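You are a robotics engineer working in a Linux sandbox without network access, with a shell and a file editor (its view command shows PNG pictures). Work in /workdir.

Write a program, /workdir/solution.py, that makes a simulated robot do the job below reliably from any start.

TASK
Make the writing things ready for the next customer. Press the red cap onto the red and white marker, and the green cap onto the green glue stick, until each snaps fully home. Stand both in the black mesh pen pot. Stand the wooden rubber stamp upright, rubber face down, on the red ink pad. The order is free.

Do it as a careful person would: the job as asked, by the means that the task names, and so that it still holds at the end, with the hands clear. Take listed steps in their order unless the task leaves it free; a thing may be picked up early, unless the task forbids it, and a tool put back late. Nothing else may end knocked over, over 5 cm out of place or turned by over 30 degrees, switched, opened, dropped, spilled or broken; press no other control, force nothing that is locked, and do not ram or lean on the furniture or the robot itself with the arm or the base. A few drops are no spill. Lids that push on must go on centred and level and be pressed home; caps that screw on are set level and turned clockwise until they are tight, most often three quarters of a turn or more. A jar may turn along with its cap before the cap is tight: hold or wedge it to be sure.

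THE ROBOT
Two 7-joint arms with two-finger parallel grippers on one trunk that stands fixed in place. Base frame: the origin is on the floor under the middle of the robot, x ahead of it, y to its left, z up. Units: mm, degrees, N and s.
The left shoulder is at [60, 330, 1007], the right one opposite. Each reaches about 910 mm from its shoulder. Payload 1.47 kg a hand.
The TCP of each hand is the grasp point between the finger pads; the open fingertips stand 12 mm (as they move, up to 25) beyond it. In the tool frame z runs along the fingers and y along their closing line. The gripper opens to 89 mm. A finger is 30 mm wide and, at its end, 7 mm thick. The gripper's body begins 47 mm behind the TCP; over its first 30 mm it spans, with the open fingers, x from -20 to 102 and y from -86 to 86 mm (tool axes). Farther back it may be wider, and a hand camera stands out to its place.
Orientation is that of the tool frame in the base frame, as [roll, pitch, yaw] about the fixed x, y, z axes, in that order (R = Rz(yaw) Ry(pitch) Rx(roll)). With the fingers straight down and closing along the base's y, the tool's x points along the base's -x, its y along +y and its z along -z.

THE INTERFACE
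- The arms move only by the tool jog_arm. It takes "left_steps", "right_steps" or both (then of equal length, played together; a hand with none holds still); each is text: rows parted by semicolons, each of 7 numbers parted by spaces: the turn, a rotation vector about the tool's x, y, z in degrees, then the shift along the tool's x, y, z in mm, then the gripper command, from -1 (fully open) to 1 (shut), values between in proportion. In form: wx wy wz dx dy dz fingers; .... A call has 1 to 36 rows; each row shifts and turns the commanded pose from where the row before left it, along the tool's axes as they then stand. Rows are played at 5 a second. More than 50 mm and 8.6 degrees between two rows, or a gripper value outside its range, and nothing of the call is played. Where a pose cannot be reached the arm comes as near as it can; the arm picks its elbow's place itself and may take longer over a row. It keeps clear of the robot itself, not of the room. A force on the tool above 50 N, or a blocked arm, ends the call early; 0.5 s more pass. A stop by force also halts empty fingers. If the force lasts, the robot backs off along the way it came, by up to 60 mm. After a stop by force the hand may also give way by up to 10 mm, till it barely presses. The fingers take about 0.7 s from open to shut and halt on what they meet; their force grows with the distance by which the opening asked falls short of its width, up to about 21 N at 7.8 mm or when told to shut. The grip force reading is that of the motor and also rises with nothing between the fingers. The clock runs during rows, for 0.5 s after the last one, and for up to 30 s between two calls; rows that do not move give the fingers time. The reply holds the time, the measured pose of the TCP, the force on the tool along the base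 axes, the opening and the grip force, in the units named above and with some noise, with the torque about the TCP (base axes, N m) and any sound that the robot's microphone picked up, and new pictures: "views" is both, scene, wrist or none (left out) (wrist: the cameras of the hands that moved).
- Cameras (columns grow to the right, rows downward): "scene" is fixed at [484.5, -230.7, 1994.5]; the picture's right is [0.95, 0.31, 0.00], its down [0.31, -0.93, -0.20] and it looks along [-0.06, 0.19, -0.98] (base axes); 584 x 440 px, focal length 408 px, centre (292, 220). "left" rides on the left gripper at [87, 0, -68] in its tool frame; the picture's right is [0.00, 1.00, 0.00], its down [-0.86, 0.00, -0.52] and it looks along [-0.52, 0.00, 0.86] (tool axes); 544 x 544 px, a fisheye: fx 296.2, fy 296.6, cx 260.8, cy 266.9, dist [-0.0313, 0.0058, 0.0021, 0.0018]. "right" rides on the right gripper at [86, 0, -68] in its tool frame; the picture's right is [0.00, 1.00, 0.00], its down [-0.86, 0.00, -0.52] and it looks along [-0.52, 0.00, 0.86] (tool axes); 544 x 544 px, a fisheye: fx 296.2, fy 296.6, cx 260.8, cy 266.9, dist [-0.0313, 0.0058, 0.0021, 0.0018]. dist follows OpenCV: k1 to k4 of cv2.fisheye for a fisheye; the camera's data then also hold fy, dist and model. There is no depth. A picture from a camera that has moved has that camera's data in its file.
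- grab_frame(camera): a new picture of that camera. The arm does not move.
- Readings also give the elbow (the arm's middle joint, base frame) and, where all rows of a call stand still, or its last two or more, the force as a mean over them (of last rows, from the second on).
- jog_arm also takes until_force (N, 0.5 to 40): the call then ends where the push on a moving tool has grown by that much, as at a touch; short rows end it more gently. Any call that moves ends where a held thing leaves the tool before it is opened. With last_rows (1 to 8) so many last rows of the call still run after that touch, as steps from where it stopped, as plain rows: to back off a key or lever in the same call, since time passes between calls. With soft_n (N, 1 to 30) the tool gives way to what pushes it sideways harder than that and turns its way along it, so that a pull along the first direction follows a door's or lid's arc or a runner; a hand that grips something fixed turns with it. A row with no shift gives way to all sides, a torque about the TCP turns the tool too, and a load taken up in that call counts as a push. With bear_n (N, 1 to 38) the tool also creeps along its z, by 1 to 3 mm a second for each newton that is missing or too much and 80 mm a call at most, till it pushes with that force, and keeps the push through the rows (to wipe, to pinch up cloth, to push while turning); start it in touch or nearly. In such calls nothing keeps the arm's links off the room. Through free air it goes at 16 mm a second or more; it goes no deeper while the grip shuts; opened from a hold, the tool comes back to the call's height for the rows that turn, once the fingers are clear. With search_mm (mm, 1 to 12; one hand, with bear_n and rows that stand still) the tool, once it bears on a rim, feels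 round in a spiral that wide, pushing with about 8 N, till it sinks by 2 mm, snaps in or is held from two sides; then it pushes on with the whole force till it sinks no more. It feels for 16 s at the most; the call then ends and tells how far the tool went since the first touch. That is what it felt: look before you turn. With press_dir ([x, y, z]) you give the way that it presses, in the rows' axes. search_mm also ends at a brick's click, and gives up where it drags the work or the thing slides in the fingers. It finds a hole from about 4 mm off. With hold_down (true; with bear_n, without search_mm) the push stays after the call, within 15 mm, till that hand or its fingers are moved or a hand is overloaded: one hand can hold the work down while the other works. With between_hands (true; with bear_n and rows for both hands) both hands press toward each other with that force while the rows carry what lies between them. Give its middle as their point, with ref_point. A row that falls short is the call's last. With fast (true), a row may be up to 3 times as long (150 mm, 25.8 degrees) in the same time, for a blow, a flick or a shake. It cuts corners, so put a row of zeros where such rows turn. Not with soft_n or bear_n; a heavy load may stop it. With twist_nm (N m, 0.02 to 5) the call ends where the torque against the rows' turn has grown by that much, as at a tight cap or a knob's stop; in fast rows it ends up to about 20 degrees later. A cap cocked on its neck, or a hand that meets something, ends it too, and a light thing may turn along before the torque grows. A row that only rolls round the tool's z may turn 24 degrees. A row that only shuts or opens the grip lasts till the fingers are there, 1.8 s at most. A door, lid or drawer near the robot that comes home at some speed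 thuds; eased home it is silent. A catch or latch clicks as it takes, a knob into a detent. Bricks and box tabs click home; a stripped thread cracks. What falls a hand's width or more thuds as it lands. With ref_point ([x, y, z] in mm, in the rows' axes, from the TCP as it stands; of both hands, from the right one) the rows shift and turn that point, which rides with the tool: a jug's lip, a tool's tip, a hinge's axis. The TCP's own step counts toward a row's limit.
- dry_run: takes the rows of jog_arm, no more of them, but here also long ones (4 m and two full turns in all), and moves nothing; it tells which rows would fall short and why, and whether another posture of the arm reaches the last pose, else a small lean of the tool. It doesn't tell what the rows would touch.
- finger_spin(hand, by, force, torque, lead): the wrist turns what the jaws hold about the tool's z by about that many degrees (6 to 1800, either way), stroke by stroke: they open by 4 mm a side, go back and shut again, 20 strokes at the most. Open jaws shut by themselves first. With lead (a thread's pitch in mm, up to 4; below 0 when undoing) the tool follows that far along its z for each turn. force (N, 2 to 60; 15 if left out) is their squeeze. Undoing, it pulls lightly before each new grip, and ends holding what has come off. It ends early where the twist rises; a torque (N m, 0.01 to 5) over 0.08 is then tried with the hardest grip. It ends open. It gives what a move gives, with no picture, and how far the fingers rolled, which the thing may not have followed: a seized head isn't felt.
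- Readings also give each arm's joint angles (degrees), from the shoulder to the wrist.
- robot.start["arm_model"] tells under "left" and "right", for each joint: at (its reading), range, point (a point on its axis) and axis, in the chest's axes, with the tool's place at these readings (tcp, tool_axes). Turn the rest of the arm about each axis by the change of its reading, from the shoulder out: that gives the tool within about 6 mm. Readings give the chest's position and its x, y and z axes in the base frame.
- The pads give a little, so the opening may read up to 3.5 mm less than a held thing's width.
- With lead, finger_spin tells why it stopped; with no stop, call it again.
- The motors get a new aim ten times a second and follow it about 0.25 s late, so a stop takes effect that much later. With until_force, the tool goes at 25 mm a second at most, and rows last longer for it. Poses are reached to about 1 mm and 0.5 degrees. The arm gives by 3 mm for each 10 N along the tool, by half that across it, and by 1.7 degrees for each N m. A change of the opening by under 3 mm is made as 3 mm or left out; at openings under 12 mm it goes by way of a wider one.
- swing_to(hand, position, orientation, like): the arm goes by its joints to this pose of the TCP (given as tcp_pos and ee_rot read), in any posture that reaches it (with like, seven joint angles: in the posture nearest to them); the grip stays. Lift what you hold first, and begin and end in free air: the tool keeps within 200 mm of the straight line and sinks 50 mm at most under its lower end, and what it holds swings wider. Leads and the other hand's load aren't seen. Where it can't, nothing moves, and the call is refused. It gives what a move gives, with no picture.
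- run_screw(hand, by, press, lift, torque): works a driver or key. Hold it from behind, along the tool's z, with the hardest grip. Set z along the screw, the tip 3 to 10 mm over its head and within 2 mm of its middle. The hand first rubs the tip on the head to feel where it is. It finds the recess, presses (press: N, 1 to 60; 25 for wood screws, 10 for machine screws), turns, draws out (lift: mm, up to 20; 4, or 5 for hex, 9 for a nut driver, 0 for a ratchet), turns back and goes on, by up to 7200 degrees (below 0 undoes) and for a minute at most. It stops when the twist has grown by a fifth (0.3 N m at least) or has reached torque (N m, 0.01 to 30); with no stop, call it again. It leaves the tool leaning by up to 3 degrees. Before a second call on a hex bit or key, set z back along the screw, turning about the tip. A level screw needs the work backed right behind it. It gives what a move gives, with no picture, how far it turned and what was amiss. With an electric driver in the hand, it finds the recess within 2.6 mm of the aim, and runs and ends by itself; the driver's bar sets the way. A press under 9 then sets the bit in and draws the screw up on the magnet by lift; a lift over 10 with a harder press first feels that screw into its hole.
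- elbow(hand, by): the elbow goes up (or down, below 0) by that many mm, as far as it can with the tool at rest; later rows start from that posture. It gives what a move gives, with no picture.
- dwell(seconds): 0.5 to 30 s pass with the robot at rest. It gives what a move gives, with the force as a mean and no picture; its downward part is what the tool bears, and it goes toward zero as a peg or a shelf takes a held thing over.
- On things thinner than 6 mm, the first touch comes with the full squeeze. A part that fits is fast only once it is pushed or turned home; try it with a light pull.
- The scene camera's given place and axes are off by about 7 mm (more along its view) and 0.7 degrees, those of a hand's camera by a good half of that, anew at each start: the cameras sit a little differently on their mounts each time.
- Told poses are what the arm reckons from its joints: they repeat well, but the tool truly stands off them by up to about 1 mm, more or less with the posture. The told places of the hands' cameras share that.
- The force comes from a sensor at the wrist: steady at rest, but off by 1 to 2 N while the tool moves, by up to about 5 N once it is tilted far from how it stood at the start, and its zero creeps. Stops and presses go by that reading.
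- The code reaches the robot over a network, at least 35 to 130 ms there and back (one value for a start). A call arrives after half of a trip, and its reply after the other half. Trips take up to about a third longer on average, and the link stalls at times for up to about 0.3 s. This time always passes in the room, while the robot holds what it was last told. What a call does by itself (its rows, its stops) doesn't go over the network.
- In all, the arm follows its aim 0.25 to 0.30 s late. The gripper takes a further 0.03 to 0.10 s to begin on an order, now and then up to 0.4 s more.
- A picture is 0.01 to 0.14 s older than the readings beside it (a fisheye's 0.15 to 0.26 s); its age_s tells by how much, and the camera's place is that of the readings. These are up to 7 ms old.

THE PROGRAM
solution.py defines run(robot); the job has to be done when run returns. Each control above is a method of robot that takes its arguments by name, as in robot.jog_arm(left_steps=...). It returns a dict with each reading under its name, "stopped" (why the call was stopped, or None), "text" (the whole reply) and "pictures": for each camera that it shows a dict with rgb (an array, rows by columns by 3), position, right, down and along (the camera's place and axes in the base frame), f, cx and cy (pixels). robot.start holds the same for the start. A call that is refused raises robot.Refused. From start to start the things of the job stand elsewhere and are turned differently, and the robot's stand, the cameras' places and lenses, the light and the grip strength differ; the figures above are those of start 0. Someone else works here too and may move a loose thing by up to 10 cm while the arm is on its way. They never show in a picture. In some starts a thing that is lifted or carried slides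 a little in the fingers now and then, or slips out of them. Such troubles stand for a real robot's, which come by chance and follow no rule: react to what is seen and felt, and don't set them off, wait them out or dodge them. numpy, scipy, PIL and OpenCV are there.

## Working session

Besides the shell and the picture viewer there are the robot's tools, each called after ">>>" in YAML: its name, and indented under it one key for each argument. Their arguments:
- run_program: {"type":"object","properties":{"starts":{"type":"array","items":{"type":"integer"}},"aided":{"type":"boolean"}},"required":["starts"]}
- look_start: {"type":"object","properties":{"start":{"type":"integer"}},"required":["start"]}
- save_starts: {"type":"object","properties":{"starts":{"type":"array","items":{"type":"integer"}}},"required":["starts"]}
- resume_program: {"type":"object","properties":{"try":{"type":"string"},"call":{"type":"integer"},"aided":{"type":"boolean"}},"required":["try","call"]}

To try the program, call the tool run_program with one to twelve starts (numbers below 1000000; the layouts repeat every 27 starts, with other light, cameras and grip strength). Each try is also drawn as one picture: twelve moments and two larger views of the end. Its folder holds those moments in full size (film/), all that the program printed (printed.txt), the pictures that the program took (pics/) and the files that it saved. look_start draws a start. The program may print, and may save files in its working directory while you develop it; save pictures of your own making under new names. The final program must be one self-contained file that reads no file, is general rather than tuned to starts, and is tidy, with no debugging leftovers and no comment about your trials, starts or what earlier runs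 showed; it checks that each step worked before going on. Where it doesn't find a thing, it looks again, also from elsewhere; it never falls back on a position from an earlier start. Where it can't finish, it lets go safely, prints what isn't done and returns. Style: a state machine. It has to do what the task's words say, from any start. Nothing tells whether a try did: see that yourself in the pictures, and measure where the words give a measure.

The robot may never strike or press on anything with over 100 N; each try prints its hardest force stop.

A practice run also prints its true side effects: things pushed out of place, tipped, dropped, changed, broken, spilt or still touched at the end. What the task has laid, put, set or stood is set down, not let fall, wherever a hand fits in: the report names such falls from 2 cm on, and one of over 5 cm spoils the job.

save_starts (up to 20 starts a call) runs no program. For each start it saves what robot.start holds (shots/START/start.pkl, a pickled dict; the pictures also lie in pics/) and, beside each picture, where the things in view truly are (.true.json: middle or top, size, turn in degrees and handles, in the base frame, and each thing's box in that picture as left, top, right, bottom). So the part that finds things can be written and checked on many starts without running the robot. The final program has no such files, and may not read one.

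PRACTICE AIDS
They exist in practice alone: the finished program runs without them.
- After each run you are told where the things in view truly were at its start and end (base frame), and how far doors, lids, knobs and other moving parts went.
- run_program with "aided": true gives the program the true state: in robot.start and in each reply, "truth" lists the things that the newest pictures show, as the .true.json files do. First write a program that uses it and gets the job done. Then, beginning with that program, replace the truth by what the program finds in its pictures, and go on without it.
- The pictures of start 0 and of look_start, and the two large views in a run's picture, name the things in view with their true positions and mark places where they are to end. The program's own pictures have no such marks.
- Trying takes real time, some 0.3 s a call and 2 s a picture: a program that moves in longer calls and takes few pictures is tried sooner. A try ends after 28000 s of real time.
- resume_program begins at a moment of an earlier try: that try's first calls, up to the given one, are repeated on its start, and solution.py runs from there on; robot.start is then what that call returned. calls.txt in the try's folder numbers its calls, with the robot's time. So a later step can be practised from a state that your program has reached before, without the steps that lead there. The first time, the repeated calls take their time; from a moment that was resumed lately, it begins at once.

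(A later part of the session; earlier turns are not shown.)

View /workdir/v/m.png

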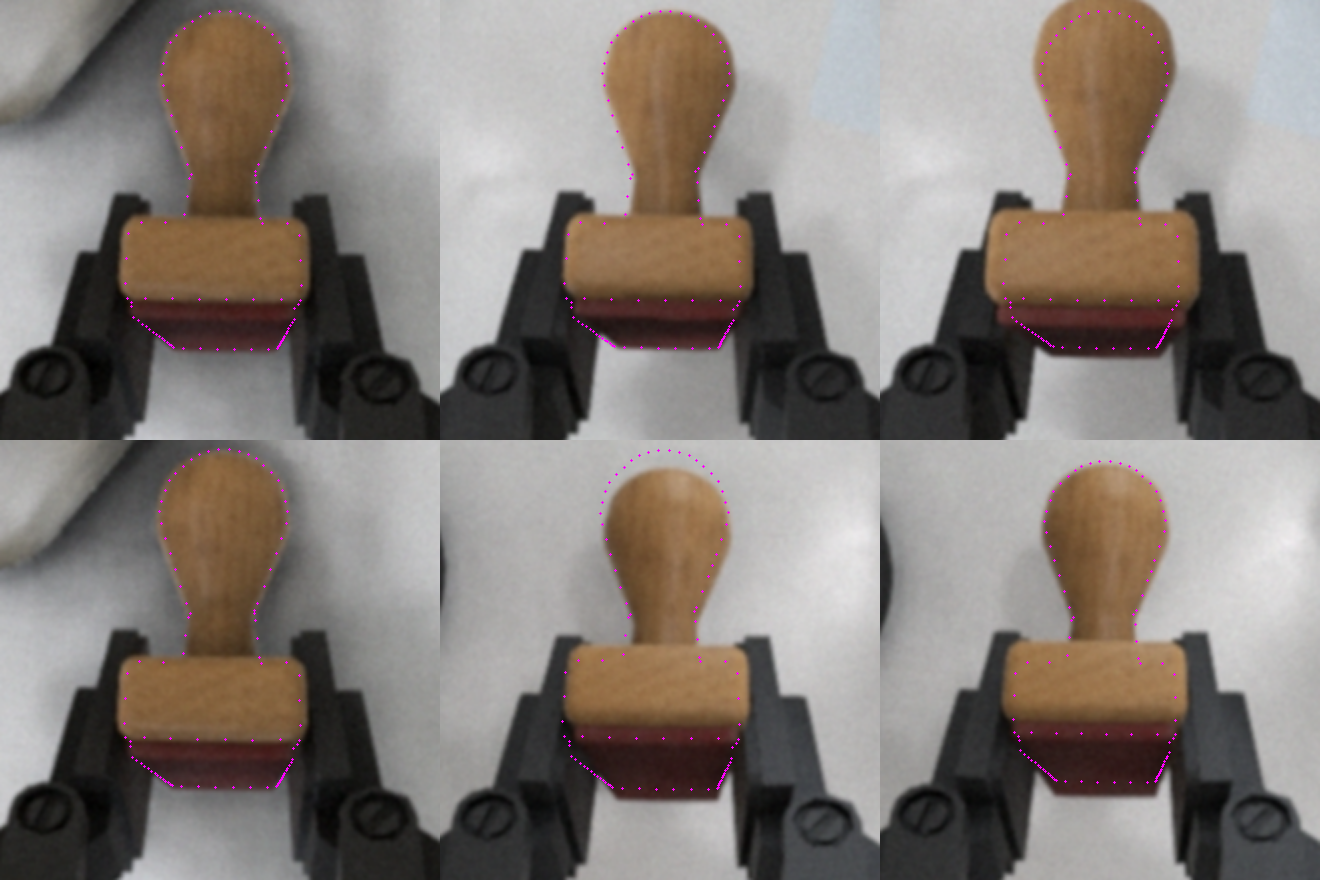

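```bash
cd /workdir && cat build.sh && wc -l src/*.py && cat src/a_motion.py src/b_shapes.py
```

```text
#!/bin/bash
# usage: build.sh dev|final [extra.py]
cd /workdir
if [ "$1" = final ]; then cat src/*.py | grep -v '# DEV$' > solution.py; else cat src/*.py devtail.py $2 > solution.py; fi
python -c "import ast;ast.parse(open('solution.py').read())"; wc -l solution.py
  310 src/a_motion.py
  236 src/b_shapes.py
  343 src/c_sight.py
  305 src/d_room.py
  488 src/e_job.py
 1682 total
import contextlib
import copy
import functools
import itertools
from collections import Counter, namedtuple
from dataclasses import dataclass, replace
from enum import Enum, auto
from operator import itemgetter

import cv2
import numpy as np
from scipy import ndimage
from scipy.spatial import ConvexHull, cKDTree
from scipy.spatial.transform import Rotation

UP = np.array([0.0, 0.0, 1.0])


class Retry(Exception):
    """A step did not work; the job goes on from a fresh look."""


# --------------------------------------------------------------------------
# Geometry
# --------------------------------------------------------------------------

def wrap(angle, period=360.0):
    return (angle + period / 2) % period - period / 2


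def unit(v):
    return v / np.maximum(np.linalg.norm(v, axis=-1, keepdims=True), 1e-9)


def heading(azimuth):
    a = np.radians(azimuth)
    return np.array([np.cos(a), np.sin(a), 0.0])


def bearing(v):
    return float(np.degrees(np.arctan2(v[1], v[0])))


def gap(a, b):
    """Distance between two points, seen from above."""
    return float(np.hypot(a[0] - b[0], a[1] - b[1]))


def turn(rotvec):
    """Rotation matrix of a rotation vector in degrees."""
    return cv2.Rodrigues(np.radians(np.asarray(rotvec, float)))[0]


@dataclass(frozen=True)
class Pose:
    """A tool pose whose closing line is level.

    The camera sits on the side that `azimuth` names, and the fingers lean
    that way by `tilt` from straight down.
    """
    at: np.ndarray
    azimuth: float
    tilt: float

    @property
    def axes(self):
        ahead = heading(self.azimuth)
        c, s = np.cos(np.radians(self.tilt)), np.sin(np.radians(self.tilt))
        across = np.array([ahead[1], -ahead[0], 0.0])
        return np.column_stack([c * ahead + s * UP, across, s * ahead - c * UP])

    def moved(self, shift):
        return replace(self, at=self.at + shift)

    def raised(self, height):
        return self.moved(height * UP)

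    def towards(self, other, part):
        return Pose(self.at + part * (other.at - self.at),
                    self.azimuth + part * (other.azimuth - self.azimuth),
                    self.tilt + part * (other.tilt - self.tilt))


def subdivide(path, mm, degrees):
    """The poses after the first of a path, in steps no larger than given."""
    poses = []
    for a, b in zip(path, path[1:]):
        angle = np.hypot(b.azimuth - a.azimuth, b.tilt - a.tilt)
        steps = max(np.linalg.norm(b.at - a.at) / mm, angle / degrees)
        count = int(np.ceil(steps - 1e-6))
        poses += [a.towards(b, (i + 1) / count) for i in range(count)]
    return poses


# --------------------------------------------------------------------------
# The arms
# --------------------------------------------------------------------------

WIDE_OPEN = 89.0
FINGER_HALF_WIDTH = 15.0
WRIST_BEHIND, WRIST_ASIDE = 247.0, 76.0
UPPER_ARM, FOREARM = 298.0, 351.0
WRIST_NEAR, WRIST_FAR = 200.0, 636.0
MAX_ROLL = 150.0
MAX_ROWS = 36


def fingertip(opening):
    """How far the fingertips stand beyond the TCP at this opening."""
    return float(np.interp(opening, [0, 25, 45, 65, 89], [24.5, 24.2, 22.5, 19, 12]))


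@functools.lru_cache(maxsize=None)
def gripper_spheres(opening):
    """The gripper as spheres (x, y, z, radius) in the tool frame."""
    tip, half = fingertip(opening), opening / 2
    knuckle = np.interp(opening, [0, 45, 89], [-44, -52, -70])
    spheres = [(93, 0, -81, 21), (55, 0, -110, 10), (-45, 0, -90, 19), (-45, 0, -112, 19),
               (0, 0, -69, 22), (0, 0, -175, 42), (0, 0, -215, 44), (0, 0, -255, 46)]
    for s in (-1, 1):
        spheres += [(x, s * (half + 3.5), tip - 3.5, 3.5) for x in (-12, -4, 4, 12)]
        spheres += [(x, s * (half + 6.5), tip - z, 7.5) for x in (-8, 8) for z in (15, 27, 39)]
        spheres += [(0, s * (half + 13 + 31 * k), (1 - k) * (tip - 45) + k * knuckle, 9)
                    for k in (0, 0.33, 0.67, 1)]
        spheres += [(x, s * y, -57, 10) for x in (-12, 12) for y in (14, 42)]
        spheres += [(0, s * 30, -69, 22), (0, s * 22, -100, 30), (0, s * 14, -135, 37)]
    return np.array(spheres, float)


class Arm:
    """One arm: its readings, its commanded pose and its moves."""

    def __init__(self, robot, side):
        self.robot, self.side = robot, side
        self.reply = robot.start
        model = robot.start["arm_model"][side]
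        chest = np.array(robot.start["chest axes"], float).T
        self.shoulder = chest @ model["point"][0] + robot.start["chest position"]
        self.outward = np.sign(self.shoulder[1])
        self.asked_opening = WIDE_OPEN
        self.heard = ""
        roll = model["at"][-1] * model["axis"][-1][2]
        self._adopt_reading(self.radial(self.frame[0]) + roll)

    # Readings

    @property
    def frame(self):
        """Measured position and axes of the tool."""
        angles = self.reply[self.side + "_ee_rot"]
        return (np.array(self.reply[self.side + "_tcp_pos"], float),
                Rotation.from_euler("xyz", angles, degrees=True).as_matrix())

    @property
    def opening(self):
        return self.reply[self.side + "_grip_width"]

    @property
    def force(self):
        now = self.reply[self.side + "_contact_force"]
        return np.array(self.reply.get(self.side + "_mean force", now), float)

    @property
    def fingertips(self):
        at, axes = self.frame
        return np.array([at + axes @ (0, s * (self.opening / 2 + 3.5), fingertip(self.opening)) for s in (-1, 1)])

    def _adopt_reading(self, near_azimuth):
        """Take the measured pose for the commanded one."""
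        at, axes = self.frame
        azimuth = near_azimuth + wrap(bearing(axes[:, 1]) + 90 - near_azimuth)
        self.pose = Pose(at, azimuth, float(np.degrees(np.arctan2(axes[2, 0], -axes[2, 2]))))
        self._axes = axes

    # Reach

    def radial(self, point):
        return bearing(point - self.shoulder)

    def facing(self, at, azimuth, tilt):
        """A pose whose azimuth is counted the way the wrist can roll to it."""
        radial = self.radial(at)
        return Pose(np.array(at, float), radial + wrap(azimuth - radial), float(tilt))

    def wrist(self, pose):
        along = pose.axes[:, 2]
        out = heading(self.radial(pose.at))
        return pose.at - WRIST_BEHIND * along - WRIST_ASIDE * unit(out - (out @ along) * along)

    def spare_reach(self, pose):
        """How much farther the arm could stretch at this pose; below zero if it can't be there."""
        wrist, radial = self.wrist(pose) - self.shoulder, self.radial(pose.at)
        length = np.linalg.norm(wrist)
        if length < WRIST_NEAR or wrist @ heading(radial) < 70 or abs(pose.azimuth - radial) > MAX_ROLL + 5:
            return -np.inf
        return WRIST_FAR - length

    def within_reach(self, pose):
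        """The pose, drawn towards the shoulder as far as the arm's length demands."""
        while (np.linalg.norm(self.wrist(pose) - self.shoulder) > WRIST_FAR
               and gap(pose.at, self.shoulder) > 300):
            pose = pose.moved(-3 * heading(self.radial(pose.at)))
        return pose

    def climb(self, pose, level):
        """Poses from this one up to a level: straight up as long as the arm reaches."""
        top = pose.raised(max(level - pose.at[2], 0))
        return [pose, *map(self.within_reach, subdivide([pose, top], 30, 1))]

    def spheres(self, pose, in_tool):
        """Spheres that ride with the tool, and those of the arm, in the base frame."""
        wrist = self.wrist(pose)
        length = min(np.linalg.norm(wrist - self.shoulder), UPPER_ARM + FOREARM - 1)
        line = unit(wrist - self.shoulder)
        foot = (UPPER_ARM ** 2 - FOREARM ** 2 + length ** 2) / (2 * length)
        rise = np.sqrt(max(UPPER_ARM ** 2 - foot ** 2, 0.0))
        elbow = self.shoulder + foot * line + rise * unit(UP - line[2] * line)
        links = [(*(wrist + k * (elbow - wrist)), 52) for k in np.linspace(0, 1, 6)]
        hand = np.column_stack([in_tool[:, :3] @ pose.axes.T + pose.at, in_tool[:, 3]])
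        return np.vstack([hand, links])

    def can_follow(self, path):
        """Whether the controller would follow this path from the present pose."""
        poses = subdivide([self.pose, *path], 400, 40)[:MAX_ROWS]
        if not poses:
            return True
        try:
            reply = self.robot.dry_run(**{self.side + "_steps": self._rows(poses)})
        except self.robot.Refused:
            return False
        return self.side + " hand would fall short" not in reply

    # Moves

    def _rows(self, poses):
        at, axes, rows = self.pose.at, self._axes, []
        grip = np.clip(1 - 2 * self.asked_opening / WIDE_OPEN, -1, 1)
        for pose in poses:
            spin = Rotation.from_matrix(axes.T @ pose.axes).as_rotvec(degrees=True)
            rows.append(" ".join(f"{v:.3f}" for v in (*spin, *axes.T @ (pose.at - at), grip)))
            at, axes = pose.at, pose.axes
        return "; ".join(rows)

    def _play(self, poses, **options):
        """Play one row a pose; returns why the arm stopped early, or None."""
        for first in range(0, len(poses), MAX_ROWS):
            part = poses[first:first + MAX_ROWS]
            self.reply = self.robot.jog_arm(**{self.side + "_steps": self._rows(part)}, **options)
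            self.heard += str(self.reply.get("heard") or "")
            stopped = self.reply["stopped"]
            if stopped:
                at = self.frame[0]
                line = subdivide([self.pose, *part], 1.0, 0.5) or [self.pose]
                nearest = min(line, key=lambda pose: self._miss(pose))
                self._adopt_reading(nearest.azimuth)
                if np.linalg.norm(nearest.at - at) < 2.5 and "as was asked" in stopped:
                    self.pose = replace(nearest, at=nearest.at + (at[2] - nearest.at[2]) * UP)
                    self._axes = self.pose.axes
                return stopped
            self.pose, self._axes = part[-1], part[-1].axes
        return None

    def _miss(self, pose):
        """How far the tool is from a pose, a degree counting as a millimetre."""
        at, axes = self.frame
        cosine = np.clip((np.trace(axes.T @ pose.axes) - 1) / 2, -1, 1)
        return np.linalg.norm(at - pose.at) + np.degrees(np.arccos(cosine))

    def move(self, *path, step=40.0):
        """Move through free air along a path and come to rest at its end."""
        poses = subdivide([self.pose, *path], step, 7.5)
        if len(poses) > 1:
            poses.insert(0, self.pose.towards(poses[0], 0.35))
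            poses.insert(-1, poses[-2].towards(poses[-1], 0.65))
        stopped = self._play(poses + [path[-1]])
        if stopped:
            raise Retry(f"the {self.side} arm stopped: {stopped}")
        if self._miss(self.pose) > 8:
            self._adopt_reading(self.pose.azimuth)
            raise Retry(f"the {self.side} arm fell short")

    def settle(self, pose):
        """Move to a pose close by and take out what the arm misses it by."""
        self.move(pose, step=15)
        for _ in range(2):
            miss = self.frame[0] - pose.at
            if np.linalg.norm(miss) < 0.4:
                break
            self.pose = pose.moved(miss)
            self.move(pose)

    def feel_down(self, depth, force=3.0, step=3.5):
        """Go straight down until something is touched; returns whether it was."""
        poses = subdivide([self.pose, self.pose.raised(-depth)], step, 7.5)
        stopped = self._play(poses, until_force=force)
        if stopped and "as was asked" not in stopped:
            raise Retry(f"the {self.side} arm stopped: {stopped}")
        return bool(stopped)

    def push(self, shift):
        """Shift the commanded pose while the tool bears on something."""
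        poses = subdivide([self.pose, self.pose.moved(shift)], 5.0, 7.5)
        stopped = self._play(poses + [poses[-1]] * 2)
        if stopped:
            raise Retry(f"the {self.side} arm stopped: {stopped}")

    def grip(self, opening):
        """Drive the fingers to an opening and give them time to get there."""
        self.asked_opening = opening
        self._play([self.pose] * 3)


# --------------------------------------------------------------------------
# The things, as convex parts of one colour each
# --------------------------------------------------------------------------

COUNTER = 910.0
RED, GREEN, WOOD, BLACK, WHITE, PRINTED = range(6)


ALL_WAYS = range(0, 360, 15)
THINNEST = 0.008  # radians; what looks thinner than this is lost in a picture's blur


def lathe(*profile):
    """Corners of a round part from its (radius, height) pairs."""
    return np.array([(*(radius * heading(a))[:2], z) for radius, z in profile for a in ALL_WAYS])


def box(xs, ys, zs):
    return np.array(list(itertools.product(xs, ys, zs)), float)


class Shape:
    """Convex parts with points along their edges; the first part is the one searched for."""

    def __init__(self, *parts, spacing=3.0):
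        self.colours = [colour for colour, _ in parts]
        self.corners = [corners for _, corners in parts]
        self.anchor = (self.corners[0].min(0) + self.corners[0].max(0)) / 2
        self.faces, rows = [], []
        for index, corners in enumerate(self.corners):
            hull = ConvexHull(corners)
            self.faces.append(np.unique(hull.equations.round(6), axis=0))
            normals = hull.equations[:, :3]
            for i, k in itertools.product(range(len(normals)), range(3)):
                j = hull.neighbors[i, k]
                if j > i and normals[i] @ normals[j] < 0.9999:
                    a, b = corners[np.delete(hull.simplices[i], k)]
                    length = np.linalg.norm(b - a)
                    count = max(1, round(length / spacing))
                    rows += [(*(a + (n + 0.5) / count * (b - a)), *unit(b - a), *normals[i],
                              *normals[j], length / count, index) for n in range(count)]
        rows = np.array(rows)
        self.points, self.tangents = rows[:, 0:3], rows[:, 3:6]
        self.normals = rows[:, 6:12].reshape(-1, 2, 3)
        self.lengths, self.owners = rows[:, 12], rows[:, 13].astype(int)

    def entries(self, eye, points):
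        """For each part: at what fraction of the way to each point a ray enters it."""
        result = []
        for faces in self.faces:
            start = faces[:, :3] @ eye + faces[:, 3] + 0.4
            slope = (points - eye) @ faces[:, :3].T + 1e-9
            crossing = -start / slope
            enter = np.where(slope < 0, crossing, 0).max(axis=1)
            leave = np.where(slope > 0, crossing, np.inf).min(axis=1)
            result.append(np.where(enter < leave, enter, np.inf))
        return np.array(result)

    def outline(self, eye):
        """The visible outline: points, outward directions, the colour inside, lengths."""
        to_eye = eye - self.points
        front = np.einsum("ijk,ik->ij", self.normals, to_eye) > 0
        on = np.flatnonzero(front[:, 0] != front[:, 1])
        points, owners = self.points[on], self.owners[on]
        outward = unit(np.cross(self.tangents[on], to_eye[on]))
        outward *= np.sign(np.sum(outward * self.normals[on].sum(axis=1), axis=1))[:, None]
        entries = self.entries(eye, points)
        entries[owners, np.arange(len(on))] = np.inf
        nearest, colours = entries.min(axis=0), np.array(self.colours)
        inside = colours[owners]
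        behind = np.where(np.isfinite(nearest), colours[entries.argmin(axis=0)], -1)
        keep = (nearest > 0.998) & (np.minimum(inside, WHITE) != np.minimum(behind, WHITE))
        swap = (inside >= WHITE) & (behind >= 0)
        outward[swap] *= -1
        inside = np.where(swap, behind, inside)
        depth = np.maximum(THINNEST * np.linalg.norm(to_eye[on], axis=1, keepdims=True), 1.8)
        entries = self.entries(eye, points - np.where(inside == WHITE, 2.2, 1)[:, None] * depth * outward)
        keep &= np.isfinite(entries.min(axis=0)) & (colours[entries.argmin(axis=0)] == inside)
        return points[keep], outward[keep], inside[keep], self.lengths[on][keep]


def rest(height, lean=0.0, turns=(0,), spins=(0,)):
    """The poses (height of the foot, axes) that make up one way of resting."""
    return [(height, Rotation.from_euler("zyz", [spin, lean, yaw], degrees=True).as_matrix())
            for yaw in turns for spin in spins]


@dataclass(frozen=True, eq=False)
class Kind:
    """A sort of thing. Its z axis runs from its foot to its top."""
    name: str
    shape: Shape
    length: float
    width: float
    rests: tuple = ()
    pinch: float = 0.0  # how far from its foot it is held when it stands
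    waist: float = 0.0  # and when it lies

    def __repr__(self):
        return self.name


def rod(name, width, pinch, waist, *parts):
    length = max(corners[:, 2].max() for _, corners in parts)
    rests = rest(0), rest(width / 2, 90, ALL_WAYS)
    return Kind(name, Shape(*parts), length, width, rests, pinch, waist)


def labelled_body(radius, length):
    return [(colour, lathe((radius, low), (radius, high))) for colour, low, high in
            ((WHITE, 0, 8), (PRINTED, 8, length - 9), (WHITE, length - 9, length))]


@dataclass(frozen=True, eq=False)
class Pen:
    """A stick, its cap, and the two as one."""
    stick: Kind
    cap: Kind
    capped: Kind
    shoulder: float  # the top of the body, where the cap's rim is at home
    step: float  # the top of the neck, where the rim may catch on its way


BARREL, TUBE = labelled_body(9, 90), labelled_body(12.5, 66)
MARKER = Pen(
    rod("marker", 18, 78, 62, (RED, lathe((5.2, 90), (5.2, 100))),
        (RED, lathe((2.9, 100), (2.3, 127))), *BARREL),
    rod("red cap", 18, 30, 28, (RED, lathe((9, 0), (9, 45)))),
    rod("capped marker", 18, 117, 68, (RED, lathe((9, 90), (9, 135))), *BARREL), 90, 100)
GLUE = Pen(
    rod("glue stick", 25, 54, 42, (GREEN, lathe((8.5, 66), (8.5, 76))),
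        (WHITE, lathe((8, 76), (6.8, 89))), *TUBE),
    rod("green cap", 25, 22, 23, (GREEN, lathe((12.5, 0), (12.5, 31)))),
    rod("capped glue stick", 25, 89, 48, (GREEN, lathe((12.5, 66), (12.5, 97))), *TUBE), 66, 76)
PENS = GLUE, MARKER
CAPS = GLUE.cap, MARKER.cap

PAD_TOP = 14.0
PAD = Kind("ink pad", Shape(
    (RED, box((-49, 49), (-30, 30), (12.5, PAD_TOP))),
    (BLACK, box((-55, 55), (-36, 36), (0, 12.5))),
    (BLACK, box((-55, 55), (0, 72), (-7, 0)) @ turn([30, 0, 0]).T + [0, 39, 10]), spacing=8),
    PAD_TOP, 72, (rest(0, 0, ALL_WAYS),))
STAMP = Kind("stamp", Shape(
    (WOOD, lathe((7.3, 36.5), (11.8, 49), (15.6, 61.3), (14.3, 68), (10, 74), (1, 78))),
    (WOOD, lathe((9.2, 15.5), (7.3, 36.5))),
    (WOOD, box((-30.3, 30.3), (-14, 14), (3, 15.5))),
    (RED, box((-29, 29), (-13, 13), (0, 3))),
    (PRINTED, box((-25, 25), (12, 14.6), (4, 14.5))), spacing=4), 78, 31,
    (rest(0, 0, ALL_WAYS), rest(14, 88, ALL_WAYS, (90, 270)), rest(33, 108, ALL_WAYS, (0, 180))), 61, 62)
ON_PAD = (rest(PAD_TOP, 0, ALL_WAYS),)

POT_FLOOR = 4.0
POT = Kind("pen pot", Shape((BLACK, lathe((40, 0), (40, 98))), spacing=5), 98, 80, (rest(0),))
IN_POT = rest(POT_FLOOR), rest(POT_FLOOR + 4, 14, ALL_WAYS[::2]), rest(POT_FLOOR + 5, 27, ALL_WAYS[::2])

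FINGERS = Kind("open fingers", Shape(*[
    (BLACK, box((-half, half), (s * inner, s * outer), (-26, tip))) for s in (-1, 1)
    for half, inner, outer, tip in ((14.2, 44.4, 46.4, 10.2), (15, 46.4, 52, 10.6), (15, 52, 53.3, -6))],
    spacing=2), 0, WIDE_OPEN)


def gripper_blocks(opening):
    """Corners of the blocks that hide the room from the hand's camera, in the tool frame."""
    tip, half = fingertip(opening) - 1, opening / 2
    blocks = [box((-20, 20), (-40, 40), (-200, -50))]
    for s in (-1, 1):
        blocks.append(box((-15, 15), (s * half, s * (half + 9)), (tip - 42, tip)))
        blocks.append(np.vstack([box((-15, 15), (s * (half + 2), s * (half + 16)), (tip - 55, tip - 40)),
                                 box((-15, 15), (s * 45, s * 74), (-110, tip / 2 - 56))]))
    return blocks


@dataclass(frozen=True, eq=False)
class Thing:
    """A thing at a place."""
    kind: Kind
    foot: np.ndarray
    axes: np.ndarray

    def placed(self, points):
        return points @ self.axes.T + self.foot

    def local(self, points):
        return (points - self.foot) @ self.axes

    def point(self, height):
        """The point on the axis at this distance from the foot."""
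        return self.foot + height * self.axes[:, 2]

    def moved(self, shift, rotvec=(0, 0, 0), pivot=None):
        spin, pivot = turn(rotvec), self.foot if pivot is None else pivot
        return Thing(self.kind, pivot + spin @ (self.foot - pivot) + shift, spin @ self.axes)

    def seen_from(self, at, axes):
        """The thing in the coordinates of a tool frame."""
        return Thing(self.kind, (self.foot - at) @ axes, axes.T @ self.axes)

    def carried_to(self, at, axes):
        """A thing given in tool coordinates, with the tool at this frame."""
        return Thing(self.kind, at + axes @ self.foot, axes @ self.axes)

    def contains(self, points):
        local = self.local(points)
        return np.any([np.all(local @ faces[:, :3].T + faces[:, 3] < 0, axis=-1)
                       for faces in self.kind.shape.faces], axis=0)

    def reversed(self):
        """The thing end for end."""
        return Thing(self.kind, self.point(self.kind.length), self.axes * [1, -1, -1])

    @property
    def surface(self):
        return self.placed(self.kind.shape.points)

    @property
    def middle(self):
        return self.point(self.kind.length / 2)

    @property
    def anchor(self):
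        return self.placed(self.kind.shape.anchor)

    @property
    def lean(self):
        return float(np.degrees(np.arccos(np.clip(self.axes[2, 2], -1, 1))))

    @property
    def stands(self):
        return self.lean < 45

    @property
    def lies(self):
        return 45 <= self.lean <= 135
```

```bash
cd /workdir && cat src/c_sight.py
```

```text
# --------------------------------------------------------------------------
# Sight
# --------------------------------------------------------------------------

def ramp(values, zero, one):
    return np.clip((values - zero) / (one - zero), 0, 1)


class View:
    """A hand camera's picture, with its colours sorted and the gripper masked out."""

    def __init__(self, picture, tool, opening, mount_error):
        self.lens = {key: picture[key] for key in ("f", "fy", "cx", "cy", "dist")}
        self.tool, self.opening = tool, opening
        self.eye = np.array(picture["position"], float) + tool[1] @ mount_error
        self.axes = np.array([picture[key] for key in ("right", "down", "along")], float)
        self.open = self._mask(picture["rgb"])
        rgb = cv2.GaussianBlur(picture["rgb"].astype(np.float32), (0, 0), 0.7)
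        sample = rgb[self.open > 0][::7]
        bright = sample.min(axis=1)
        rgb /= np.median(sample[bright >= np.percentile(bright, 70)], axis=0)
        hue, chroma, value = cv2.split(cv2.cvtColor(rgb, cv2.COLOR_RGB2HSV))
        chroma = chroma * value
        vivid = chroma / (value + 0.08)
        self.rgb = np.uint8(np.clip(rgb * 200, 0, 255))
        self.tints = np.uint8(255 * np.dstack([
            ramp(abs(wrap(hue + 3)), 20, 12) * ramp(vivid, 0.20, 0.40),
            ramp(abs(wrap(hue - 138)), 26, 16) * ramp(vivid, 0.14, 0.30),
            ramp(abs(wrap(hue - 29)), 15, 9) * ramp(vivid, 0.22, 0.36),
            ramp(value, 0.70, 0.45) * ramp(chroma, 0.16, 0.10)]))
        rough = cv2.morphologyEx(cv2.GaussianBlur(value, (0, 0), 1), cv2.MORPH_GRADIENT, np.ones((5, 5)))
        self.plain = (value > 0.72) & (chroma < 0.07) & (rough < 0.07) & (self.open > 0)

    def _mask(self, rgb):
        """Where the picture shows the room."""
        rows, columns = np.indices(rgb.shape[:2])
        mask = np.uint8(np.hypot(columns - self.lens["cx"], rows - self.lens["cy"]) < 300)
        at, axes = self.tool
        for corners in gripper_blocks(self.opening):
            between = np.vstack([corners[:, None] + k * (corners - corners[:, None])
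                                 for k in (0, 0.25, 0.5)]).reshape(-1, 3)
            hull = cv2.convexHull(np.int32(self.project(between @ axes.T + at).round()))
            cv2.fillConvexPoly(mask, hull, 0)
        return cv2.erode(mask, np.ones((5, 5), np.uint8), borderValue=0)

    def unmasked(self):
        """The same picture, for what lies on or between the fingers."""
        view = copy.copy(self)
        view.open = np.ones_like(self.open)
        return view

    def turned(self, rotvec):
        """The same picture, had the camera been turned about the TCP (in the tool's axes)."""
        view, (at, axes) = copy.copy(self), self.tool
        spin = turn(axes @ rotvec)
        view.eye, view.axes = at + spin @ (self.eye - at), self.axes @ spin.T
        return view

    def project(self, points):
        local = (points - self.eye) @ self.axes.T
        aside = np.maximum(np.hypot(local[..., 0], local[..., 1]), 1e-9)
        angle = np.minimum(np.arctan2(aside, local[..., 2]), 1.5)
        bent = angle * np.polyval([*self.lens["dist"][::-1], 1], angle ** 2)
        return (local[..., :2] * (bent / aside)[..., None] * [self.lens["f"], self.lens["fy"]]
                + [self.lens["cx"], self.lens["cy"]])

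    @staticmethod
    def read(image, pixels):
        """The image's values at these pixels (nearest ones; those outside take the border's)."""
        columns = np.clip(np.rint(pixels[..., 0]).astype(int), 0, image.shape[1] - 1)
        rows = np.clip(np.rint(pixels[..., 1]).astype(int), 0, image.shape[0] - 1)
        return image[rows, columns]

    def sees(self, points):
        return self.read(self.open, self.project(points)) > 0

    def outline(self, thing, others=()):
        """The thing's outline in this picture, less what other things hide."""
        points, outward, colours, lengths = thing.kind.shape.outline(thing.local(self.eye))
        points, outward = thing.placed(points), outward @ thing.axes.T
        free = np.ones(len(points), bool)
        for other in others:
            if other.kind is not POT:
                entries = other.kind.shape.entries(other.local(self.eye), other.local(points))
                free &= entries.min(axis=0) > 1
        points, outward = points[free], outward[free]
        pixels = self.project(points)
        step = self.project(points + 0.1 * outward) - pixels
        scale = np.linalg.norm(step, axis=1) * 10
        return Outline(points, outward, colours[free], lengths[free], pixels, unit(step), scale)

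    def evidence(self, line, shifts=np.zeros((1, 2)), slack=0.0):
        """How well the colours bear out an outline at each shift (0 to 1), and what part is in view."""
        pixels = line.pixels + shifts[:, None]
        inner, outer = pixels - (line.probes + slack) * line.normals, pixels + (line.probes + slack + 1.5) * line.normals
        weights = line.lengths * (self.read(self.open, inner) > 0)

        def mean(values, which, prior):
            return ((values * weights[:, which]).sum(axis=1) + prior) / (weights[:, which].sum(axis=1) + 1)

        tinted, white = line.colours < WHITE, line.colours == WHITE
        each = slice(None), np.arange(tinted.sum()), line.colours[tinted]
        fall = (self.read(self.tints, inner[:, tinted])[each].astype(float)
                - self.read(self.tints, outer[:, tinted])[each])
        stain = self.read(self.tints, (inner - line.normals)[:, white])[..., :BLACK].max(axis=2) / 255
        return (mean(ramp(fall, 0, 160), tinted, 0) * mean(1 - stain, white, 1) ** 2,
                weights[:, tinted].sum(axis=1) / (line.lengths[tinted].sum() + 1e-6))

    def pale_edges(self, line):
        """The lengths of the uncoloured outline that show as an edge, and that are in view."""
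        pixels = line.pixels + np.array([-2, 0, 2])[:, None, None] * line.normals
        inner, outer = pixels - line.probes * line.normals, pixels + (line.probes + 1.5) * line.normals
        step = abs(self.read(self.rgb, inner)[..., 1].astype(float) - self.read(self.rgb, outer)[..., 1])
        weights = line.lengths * line.scale * (line.colours >= WHITE) * self.read(self.open, inner[1])
        return weights @ ramp(step.max(axis=0), 5, 15), weights.sum()

    def change(self, earlier, thing):
        """What part of a held thing's colour has come or gone since an earlier picture."""
        inside = np.zeros_like(self.open)
        for corners in thing.kind.shape.corners:
            cv2.fillConvexPoly(inside, cv2.convexHull(np.int32(self.project(thing.placed(corners)))), 1)
        inside = cv2.erode(inside, np.ones((7, 7), np.uint8))
        now, then = (view.tints[..., thing.kind.shape.colours[0]] * inside for view in (self, earlier))
        changed = ndimage.binary_opening(cv2.absdiff(now, then) > 200, np.ones((3, 3)))
        return changed.sum() / (np.sum(then > 128) + 500)

    def edge_offsets(self, line, reach):
        """How far outside each outline point the true edge lies (pixels), and how sure that is."""
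        steps = np.arange(-reach - 3, reach + 3.1, 0.5)
        across = np.float32(line.pixels[:, None] + steps[:, None] * line.normals[:, None])
        each = np.arange(len(across))
        tint = cv2.remap(self.tints, across, None, cv2.INTER_LINEAR)[each, :, np.minimum(line.colours, BLACK)] / 255
        fall = -ndimage.gaussian_filter1d(tint, 1.5, order=1, axis=1)[:, 6:-6]
        best = np.argmax(fall * np.exp(-(steps[6:-6] / reach) ** 2), axis=1)
        around = best[:, None] + np.arange(13)
        rgb = cv2.remap(self.rgb, across, None, cv2.INTER_LINEAR)[each[:, None], around].astype(float)
        contrast = rgb[:, 2:4].mean(axis=1) - rgb[:, -3:].mean(axis=1)
        share = np.einsum("ijk,ik->ij", rgb - rgb[:, -3:].mean(axis=1, keepdims=True), contrast)
        share = np.clip(share / (np.sum(contrast ** 2, axis=1, keepdims=True) + 1), 0, 1)
        offsets = steps[best + 3] + 0.5 * (share[:, 3:].sum(axis=1) - 0.5)
        return offsets, ramp(fall[each, best], 0.03, 0.12) * (line.colours < WHITE)


class Outline(namedtuple("Outline", "points outward colours lengths pixels normals scale")):
    """Points on an outline, in space and in a picture; scale is in pixels a millimetre."""

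    @property
    def probes(self):
        """How far from the outline the colours are read, in pixels."""
        return np.maximum(1.3 * self.scale[:, None], 1)

    @property
    def size(self):
        """The length of its coloured stretches in pixels."""
        return float(np.sum(self.lengths * self.scale * (self.colours < WHITE)))


def freedoms(shifts=(), turns=()):
    """Rows of (shift, turn): the ways in which a fit may move a thing, each by its usual amount."""
    return np.array([[*s, 0, 0, 0] for s in shifts] + [[0, 0, 0, *t] for t in turns], float)


ON_COUNTER = freedoms([(15, 0, 0), (0, 15, 0)], [(0, 0, 15)])
SLIDING = freedoms([(0.5, 0, 0), (0, 0.5, 0), (0, 0, 6)])
NUDGES = np.array(list(itertools.product((0, -1.5, 1.5), repeat=2)))
TILE = 16
MOUNT_PLAY = 0.15
MOUTH_DARK = 62.0


def edge_equations(view, thing, others, pivot, window):
    """How a shift and a turn about the pivot move each outline point, where its edge lies, and a weight."""
    line = view.outline(thing, others)
    if not line.size:
        return np.zeros((0, 6)), np.zeros(0), np.zeros(0)
    offsets, sure = view.edge_offsets(line, np.ceil(window))
    sure = sure * view.read(view.open, line.pixels - 2 * line.normals)
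    twist = np.radians(np.cross(line.points - pivot, line.outward))
    weights = sure * np.minimum(line.lengths * line.scale / 5, 1) / (1 + (3 * offsets / window) ** 2)
    return np.hstack([line.outward, twist]) * line.scale[:, None], offsets, weights


def refine(amounts, equations):
    """The least-squares step for these equations, with the amounts drawn towards zero."""
    normal = sum((rows.T @ (weights[:, None] * rows) for rows, _, weights in equations), np.eye(len(amounts)))
    right = sum((rows.T @ (weights * offsets) for rows, offsets, weights in equations), -amounts)
    return amounts + np.linalg.solve(normal, right)


def fit(thing, views, ways=ON_COUNTER, others=(), reach=6.0):
    """Move the thing until its outline lies on the edges in the pictures."""
    amounts, moved = np.zeros(len(ways)), thing
    for window in np.geomspace(reach, 2.0, 8):
        equations = [edge_equations(view, moved, others, moved.anchor, window) for view in views]
        amounts = refine(amounts, [(rows @ ways.T, *rest) for rows, *rest in equations])
        moved = thing.moved(amounts @ ways[:, :3], amounts @ ways[:, 3:], thing.anchor)
    return moved


def align(views_of_cameras, things):
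    """The small turn of each camera with which all pictures agree on where these things are."""
    amounts = np.zeros((len(views_of_cameras) + len(things), 3))
    for window in np.geomspace(10, 3, 8):
        moved = [thing.moved(part @ ON_COUNTER[:, :3], part @ ON_COUNTER[:, 3:], thing.anchor)
                 for thing, part in zip(things, amounts[len(views_of_cameras):])]
        equations = []
        for c, views in enumerate(views_of_cameras):
            for view, (t, thing) in itertools.product(views, enumerate(moved)):
                (at, axes), others = view.tool, moved[:t] + moved[t + 1:]
                rows, *rest = edge_equations(view.turned(MOUNT_PLAY * amounts[c]), thing, others, thing.anchor, window)
                twist = rows[:, 3:] + np.radians(np.cross(thing.anchor - at, rows[:, :3]))
                joint = np.zeros((len(rows), *amounts.shape))
                joint[:, c], joint[:, len(views_of_cameras) + t] = -MOUNT_PLAY * twist @ axes, rows @ ON_COUNTER.T
                equations.append((joint.reshape(-1, amounts.size), *rest))
        amounts = refine(amounts.ravel(), equations).reshape(-1, 3)
    return MOUNT_PLAY * amounts[:len(views_of_cameras)]


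def match(thing, views, others=()):
    """How well the pictures bear a thing out, from 0 to 1; None if they don't show its place."""
    total = weight = 0.0
    for view in views:
        line = view.outline(thing, others)
        if line.size > 10:
            score, seen = view.evidence(line, NUDGES if len(views) > 1 else NUDGES[:1])
            best = np.argmax(score * (seen > 0.35))
            share = (seen[best] > 0.35) * seen[best] * line.size
            total, weight = total + share * score[best], weight + share
    return total / weight if weight else None


def solidity(thing, views, others):
    """How far a thing's pale body shows in the pictures and has room to be there, from 0 to 1."""
    if any(other.contains(thing.surface).mean() > 0.05 for other in others if other.kind is not POT):
        return 0.0
    if WHITE not in thing.kind.shape.colours:
        return 1.0
    shown, length = np.sum([view.pale_edges(view.outline(thing, others)) for view in views], axis=0)
    return ramp((shown + 20) / (length + 20), 0.3, 0.8)


def best_of(things, views, others=()):
    """The best match among these things, and that thing."""
    return max(((match(thing, views, others) or 0.0, thing) for thing in things), key=itemgetter(0))


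def grid(area, spacing):
    """Points on the counter in an area (x0, x1, y0, y1)."""
    xs, ys = np.meshgrid(np.arange(*area[:2], spacing), np.arange(*area[2:], spacing), indexing="ij")
    return np.dstack([xs, ys, np.full(xs.shape, COUNTER)])


def around(point, radius):
    return point[0] - radius, point[0] + radius, point[1] - radius, point[1] + radius


def search(kind, views, area, rests=None, others=()):
    """The best match of a thing anywhere in an area of the counter, and the thing there."""
    cells = grid(area, 3.0)
    spread = [cv2.dilate(view.tints[..., kind.shape.colours[0]], np.ones((7, 7))) for view in views]
    guesses = []
    for poses in rests or kind.rests:
        things = [Thing(kind, height * UP, axes) for height, axes in poses]
        anchors = cells + things[0].anchor[2] * UP
        pixels = [view.project(anchors) for view in views]
        seen = np.array([view.read(view.open, p) for view, p in zip(views, pixels)]) > 0
        tinted = np.array([View.read(tint, p) for tint, p in zip(spread, pixels)]) > 128
        votes = np.sum(seen & tinted, axis=0)
        likely = (votes >= 2) & (votes >= 0.4 * seen.sum(axis=0))
        for other in others:
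            likely[likely] &= (other.kind is POT) | ~other.contains(anchors[likely])
        found = []
        for i, j in np.unique(np.argwhere(likely) // TILE, axis=0):
            tile = np.s_[max(i * TILE - 1, 0):(i + 1) * TILE + 1, max(j * TILE - 1, 0):(j + 1) * TILE + 1]
            found.append(best_in_tile(things, views, anchors[tile], likely[tile]))
        guesses += [fit(thing, views, others=others) for _, thing in sorted(found, key=itemgetter(0))[-8:]]
    return max((((match(thing, views, others) or 0.0) * solidity(thing, views, others), thing)
                for thing in guesses), key=itemgetter(0), default=(0.0, None))


def best_in_tile(things, views, anchors, likely):
    """Try each of these poses with its anchor in each likely cell of a small tile."""
    middle = anchors[likely].mean(axis=0)
    views = [view for view in views if view.sees(middle)]
    shifts = [view.project(anchors[likely]) - view.project(middle) for view in views]
    best = (0.0, things[0].moved(middle - things[0].anchor))
    for thing in things:
        thing = thing.moved(middle - thing.anchor)
        total, weight = np.zeros(likely.shape), 1e-6
        for view, shift in zip(views, shifts):
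            line = view.outline(thing)
            if not line.size:
                continue
            scores = np.zeros(likely.shape)
            scores[likely] = view.evidence(line, shift, max(0.0, np.mean(line.scale) - 1))[0]
            total += line.size * (scores + ndimage.maximum_filter(scores, 3)) / 2
            weight += line.size
        cell = np.unravel_index(np.argmax(total), total.shape)
        if total[cell] / weight > best[0]:
            best = (total[cell] / weight, thing.moved(anchors[cell] - middle))
    return best


def mouth_first(cap, views):
    """The cap with its foot at its open end, which looks dark."""
    darkness = []
    for end in (cap, cap.reversed()):
        values = [view.read(view.rgb, view.project(end.foot)).max() for view in views
                  if view.sees(end.foot) and unit(end.foot - view.eye) @ end.axes[:, 2] > 0.4]
        darkness.append(MOUTH_DARK - np.median(values) if values else 0.0)
    return cap.reversed() if darkness[1] > darkness[0] else cap


class Camera:
    """A hand's camera. It sits a little shifted and turned on its mount; the open fingers show the shift."""

    def __init__(self, arm):
        self.arm = arm
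        self.error, self.certainty = np.zeros(3), 0.36
        self.twist = np.zeros(3)

    def shoot(self):
        arm = self.arm
        arm.reply = arm.robot.dwell(seconds=0.5)
        shot = arm.robot.grab_frame(camera=arm.side)["pictures"][arm.side], arm.frame, arm.opening
        if arm.opening > WIDE_OPEN - 2:
            self._calibrate(View(*shot, np.zeros(3)).unmasked())
        return shot

    def view(self, shot=None):
        return View(*(shot or self.shoot()), self.error).turned(self.twist)

    def _calibrate(self, view):
        at, axes = view.tool
        fingers = Thing(FINGERS, at, axes)
        for reach in (40, 5):
            fingers = fit(fingers, [view], freedoms(5 * axes.T), reach=reach)
        offsets, sure = view.edge_offsets(view.outline(fingers), 2)
        certainty = np.mean(sure * (abs(offsets) < 1))
        if certainty > self.certainty:
            self.error, self.certainty = (at - fingers.foot) @ axes, certainty
```

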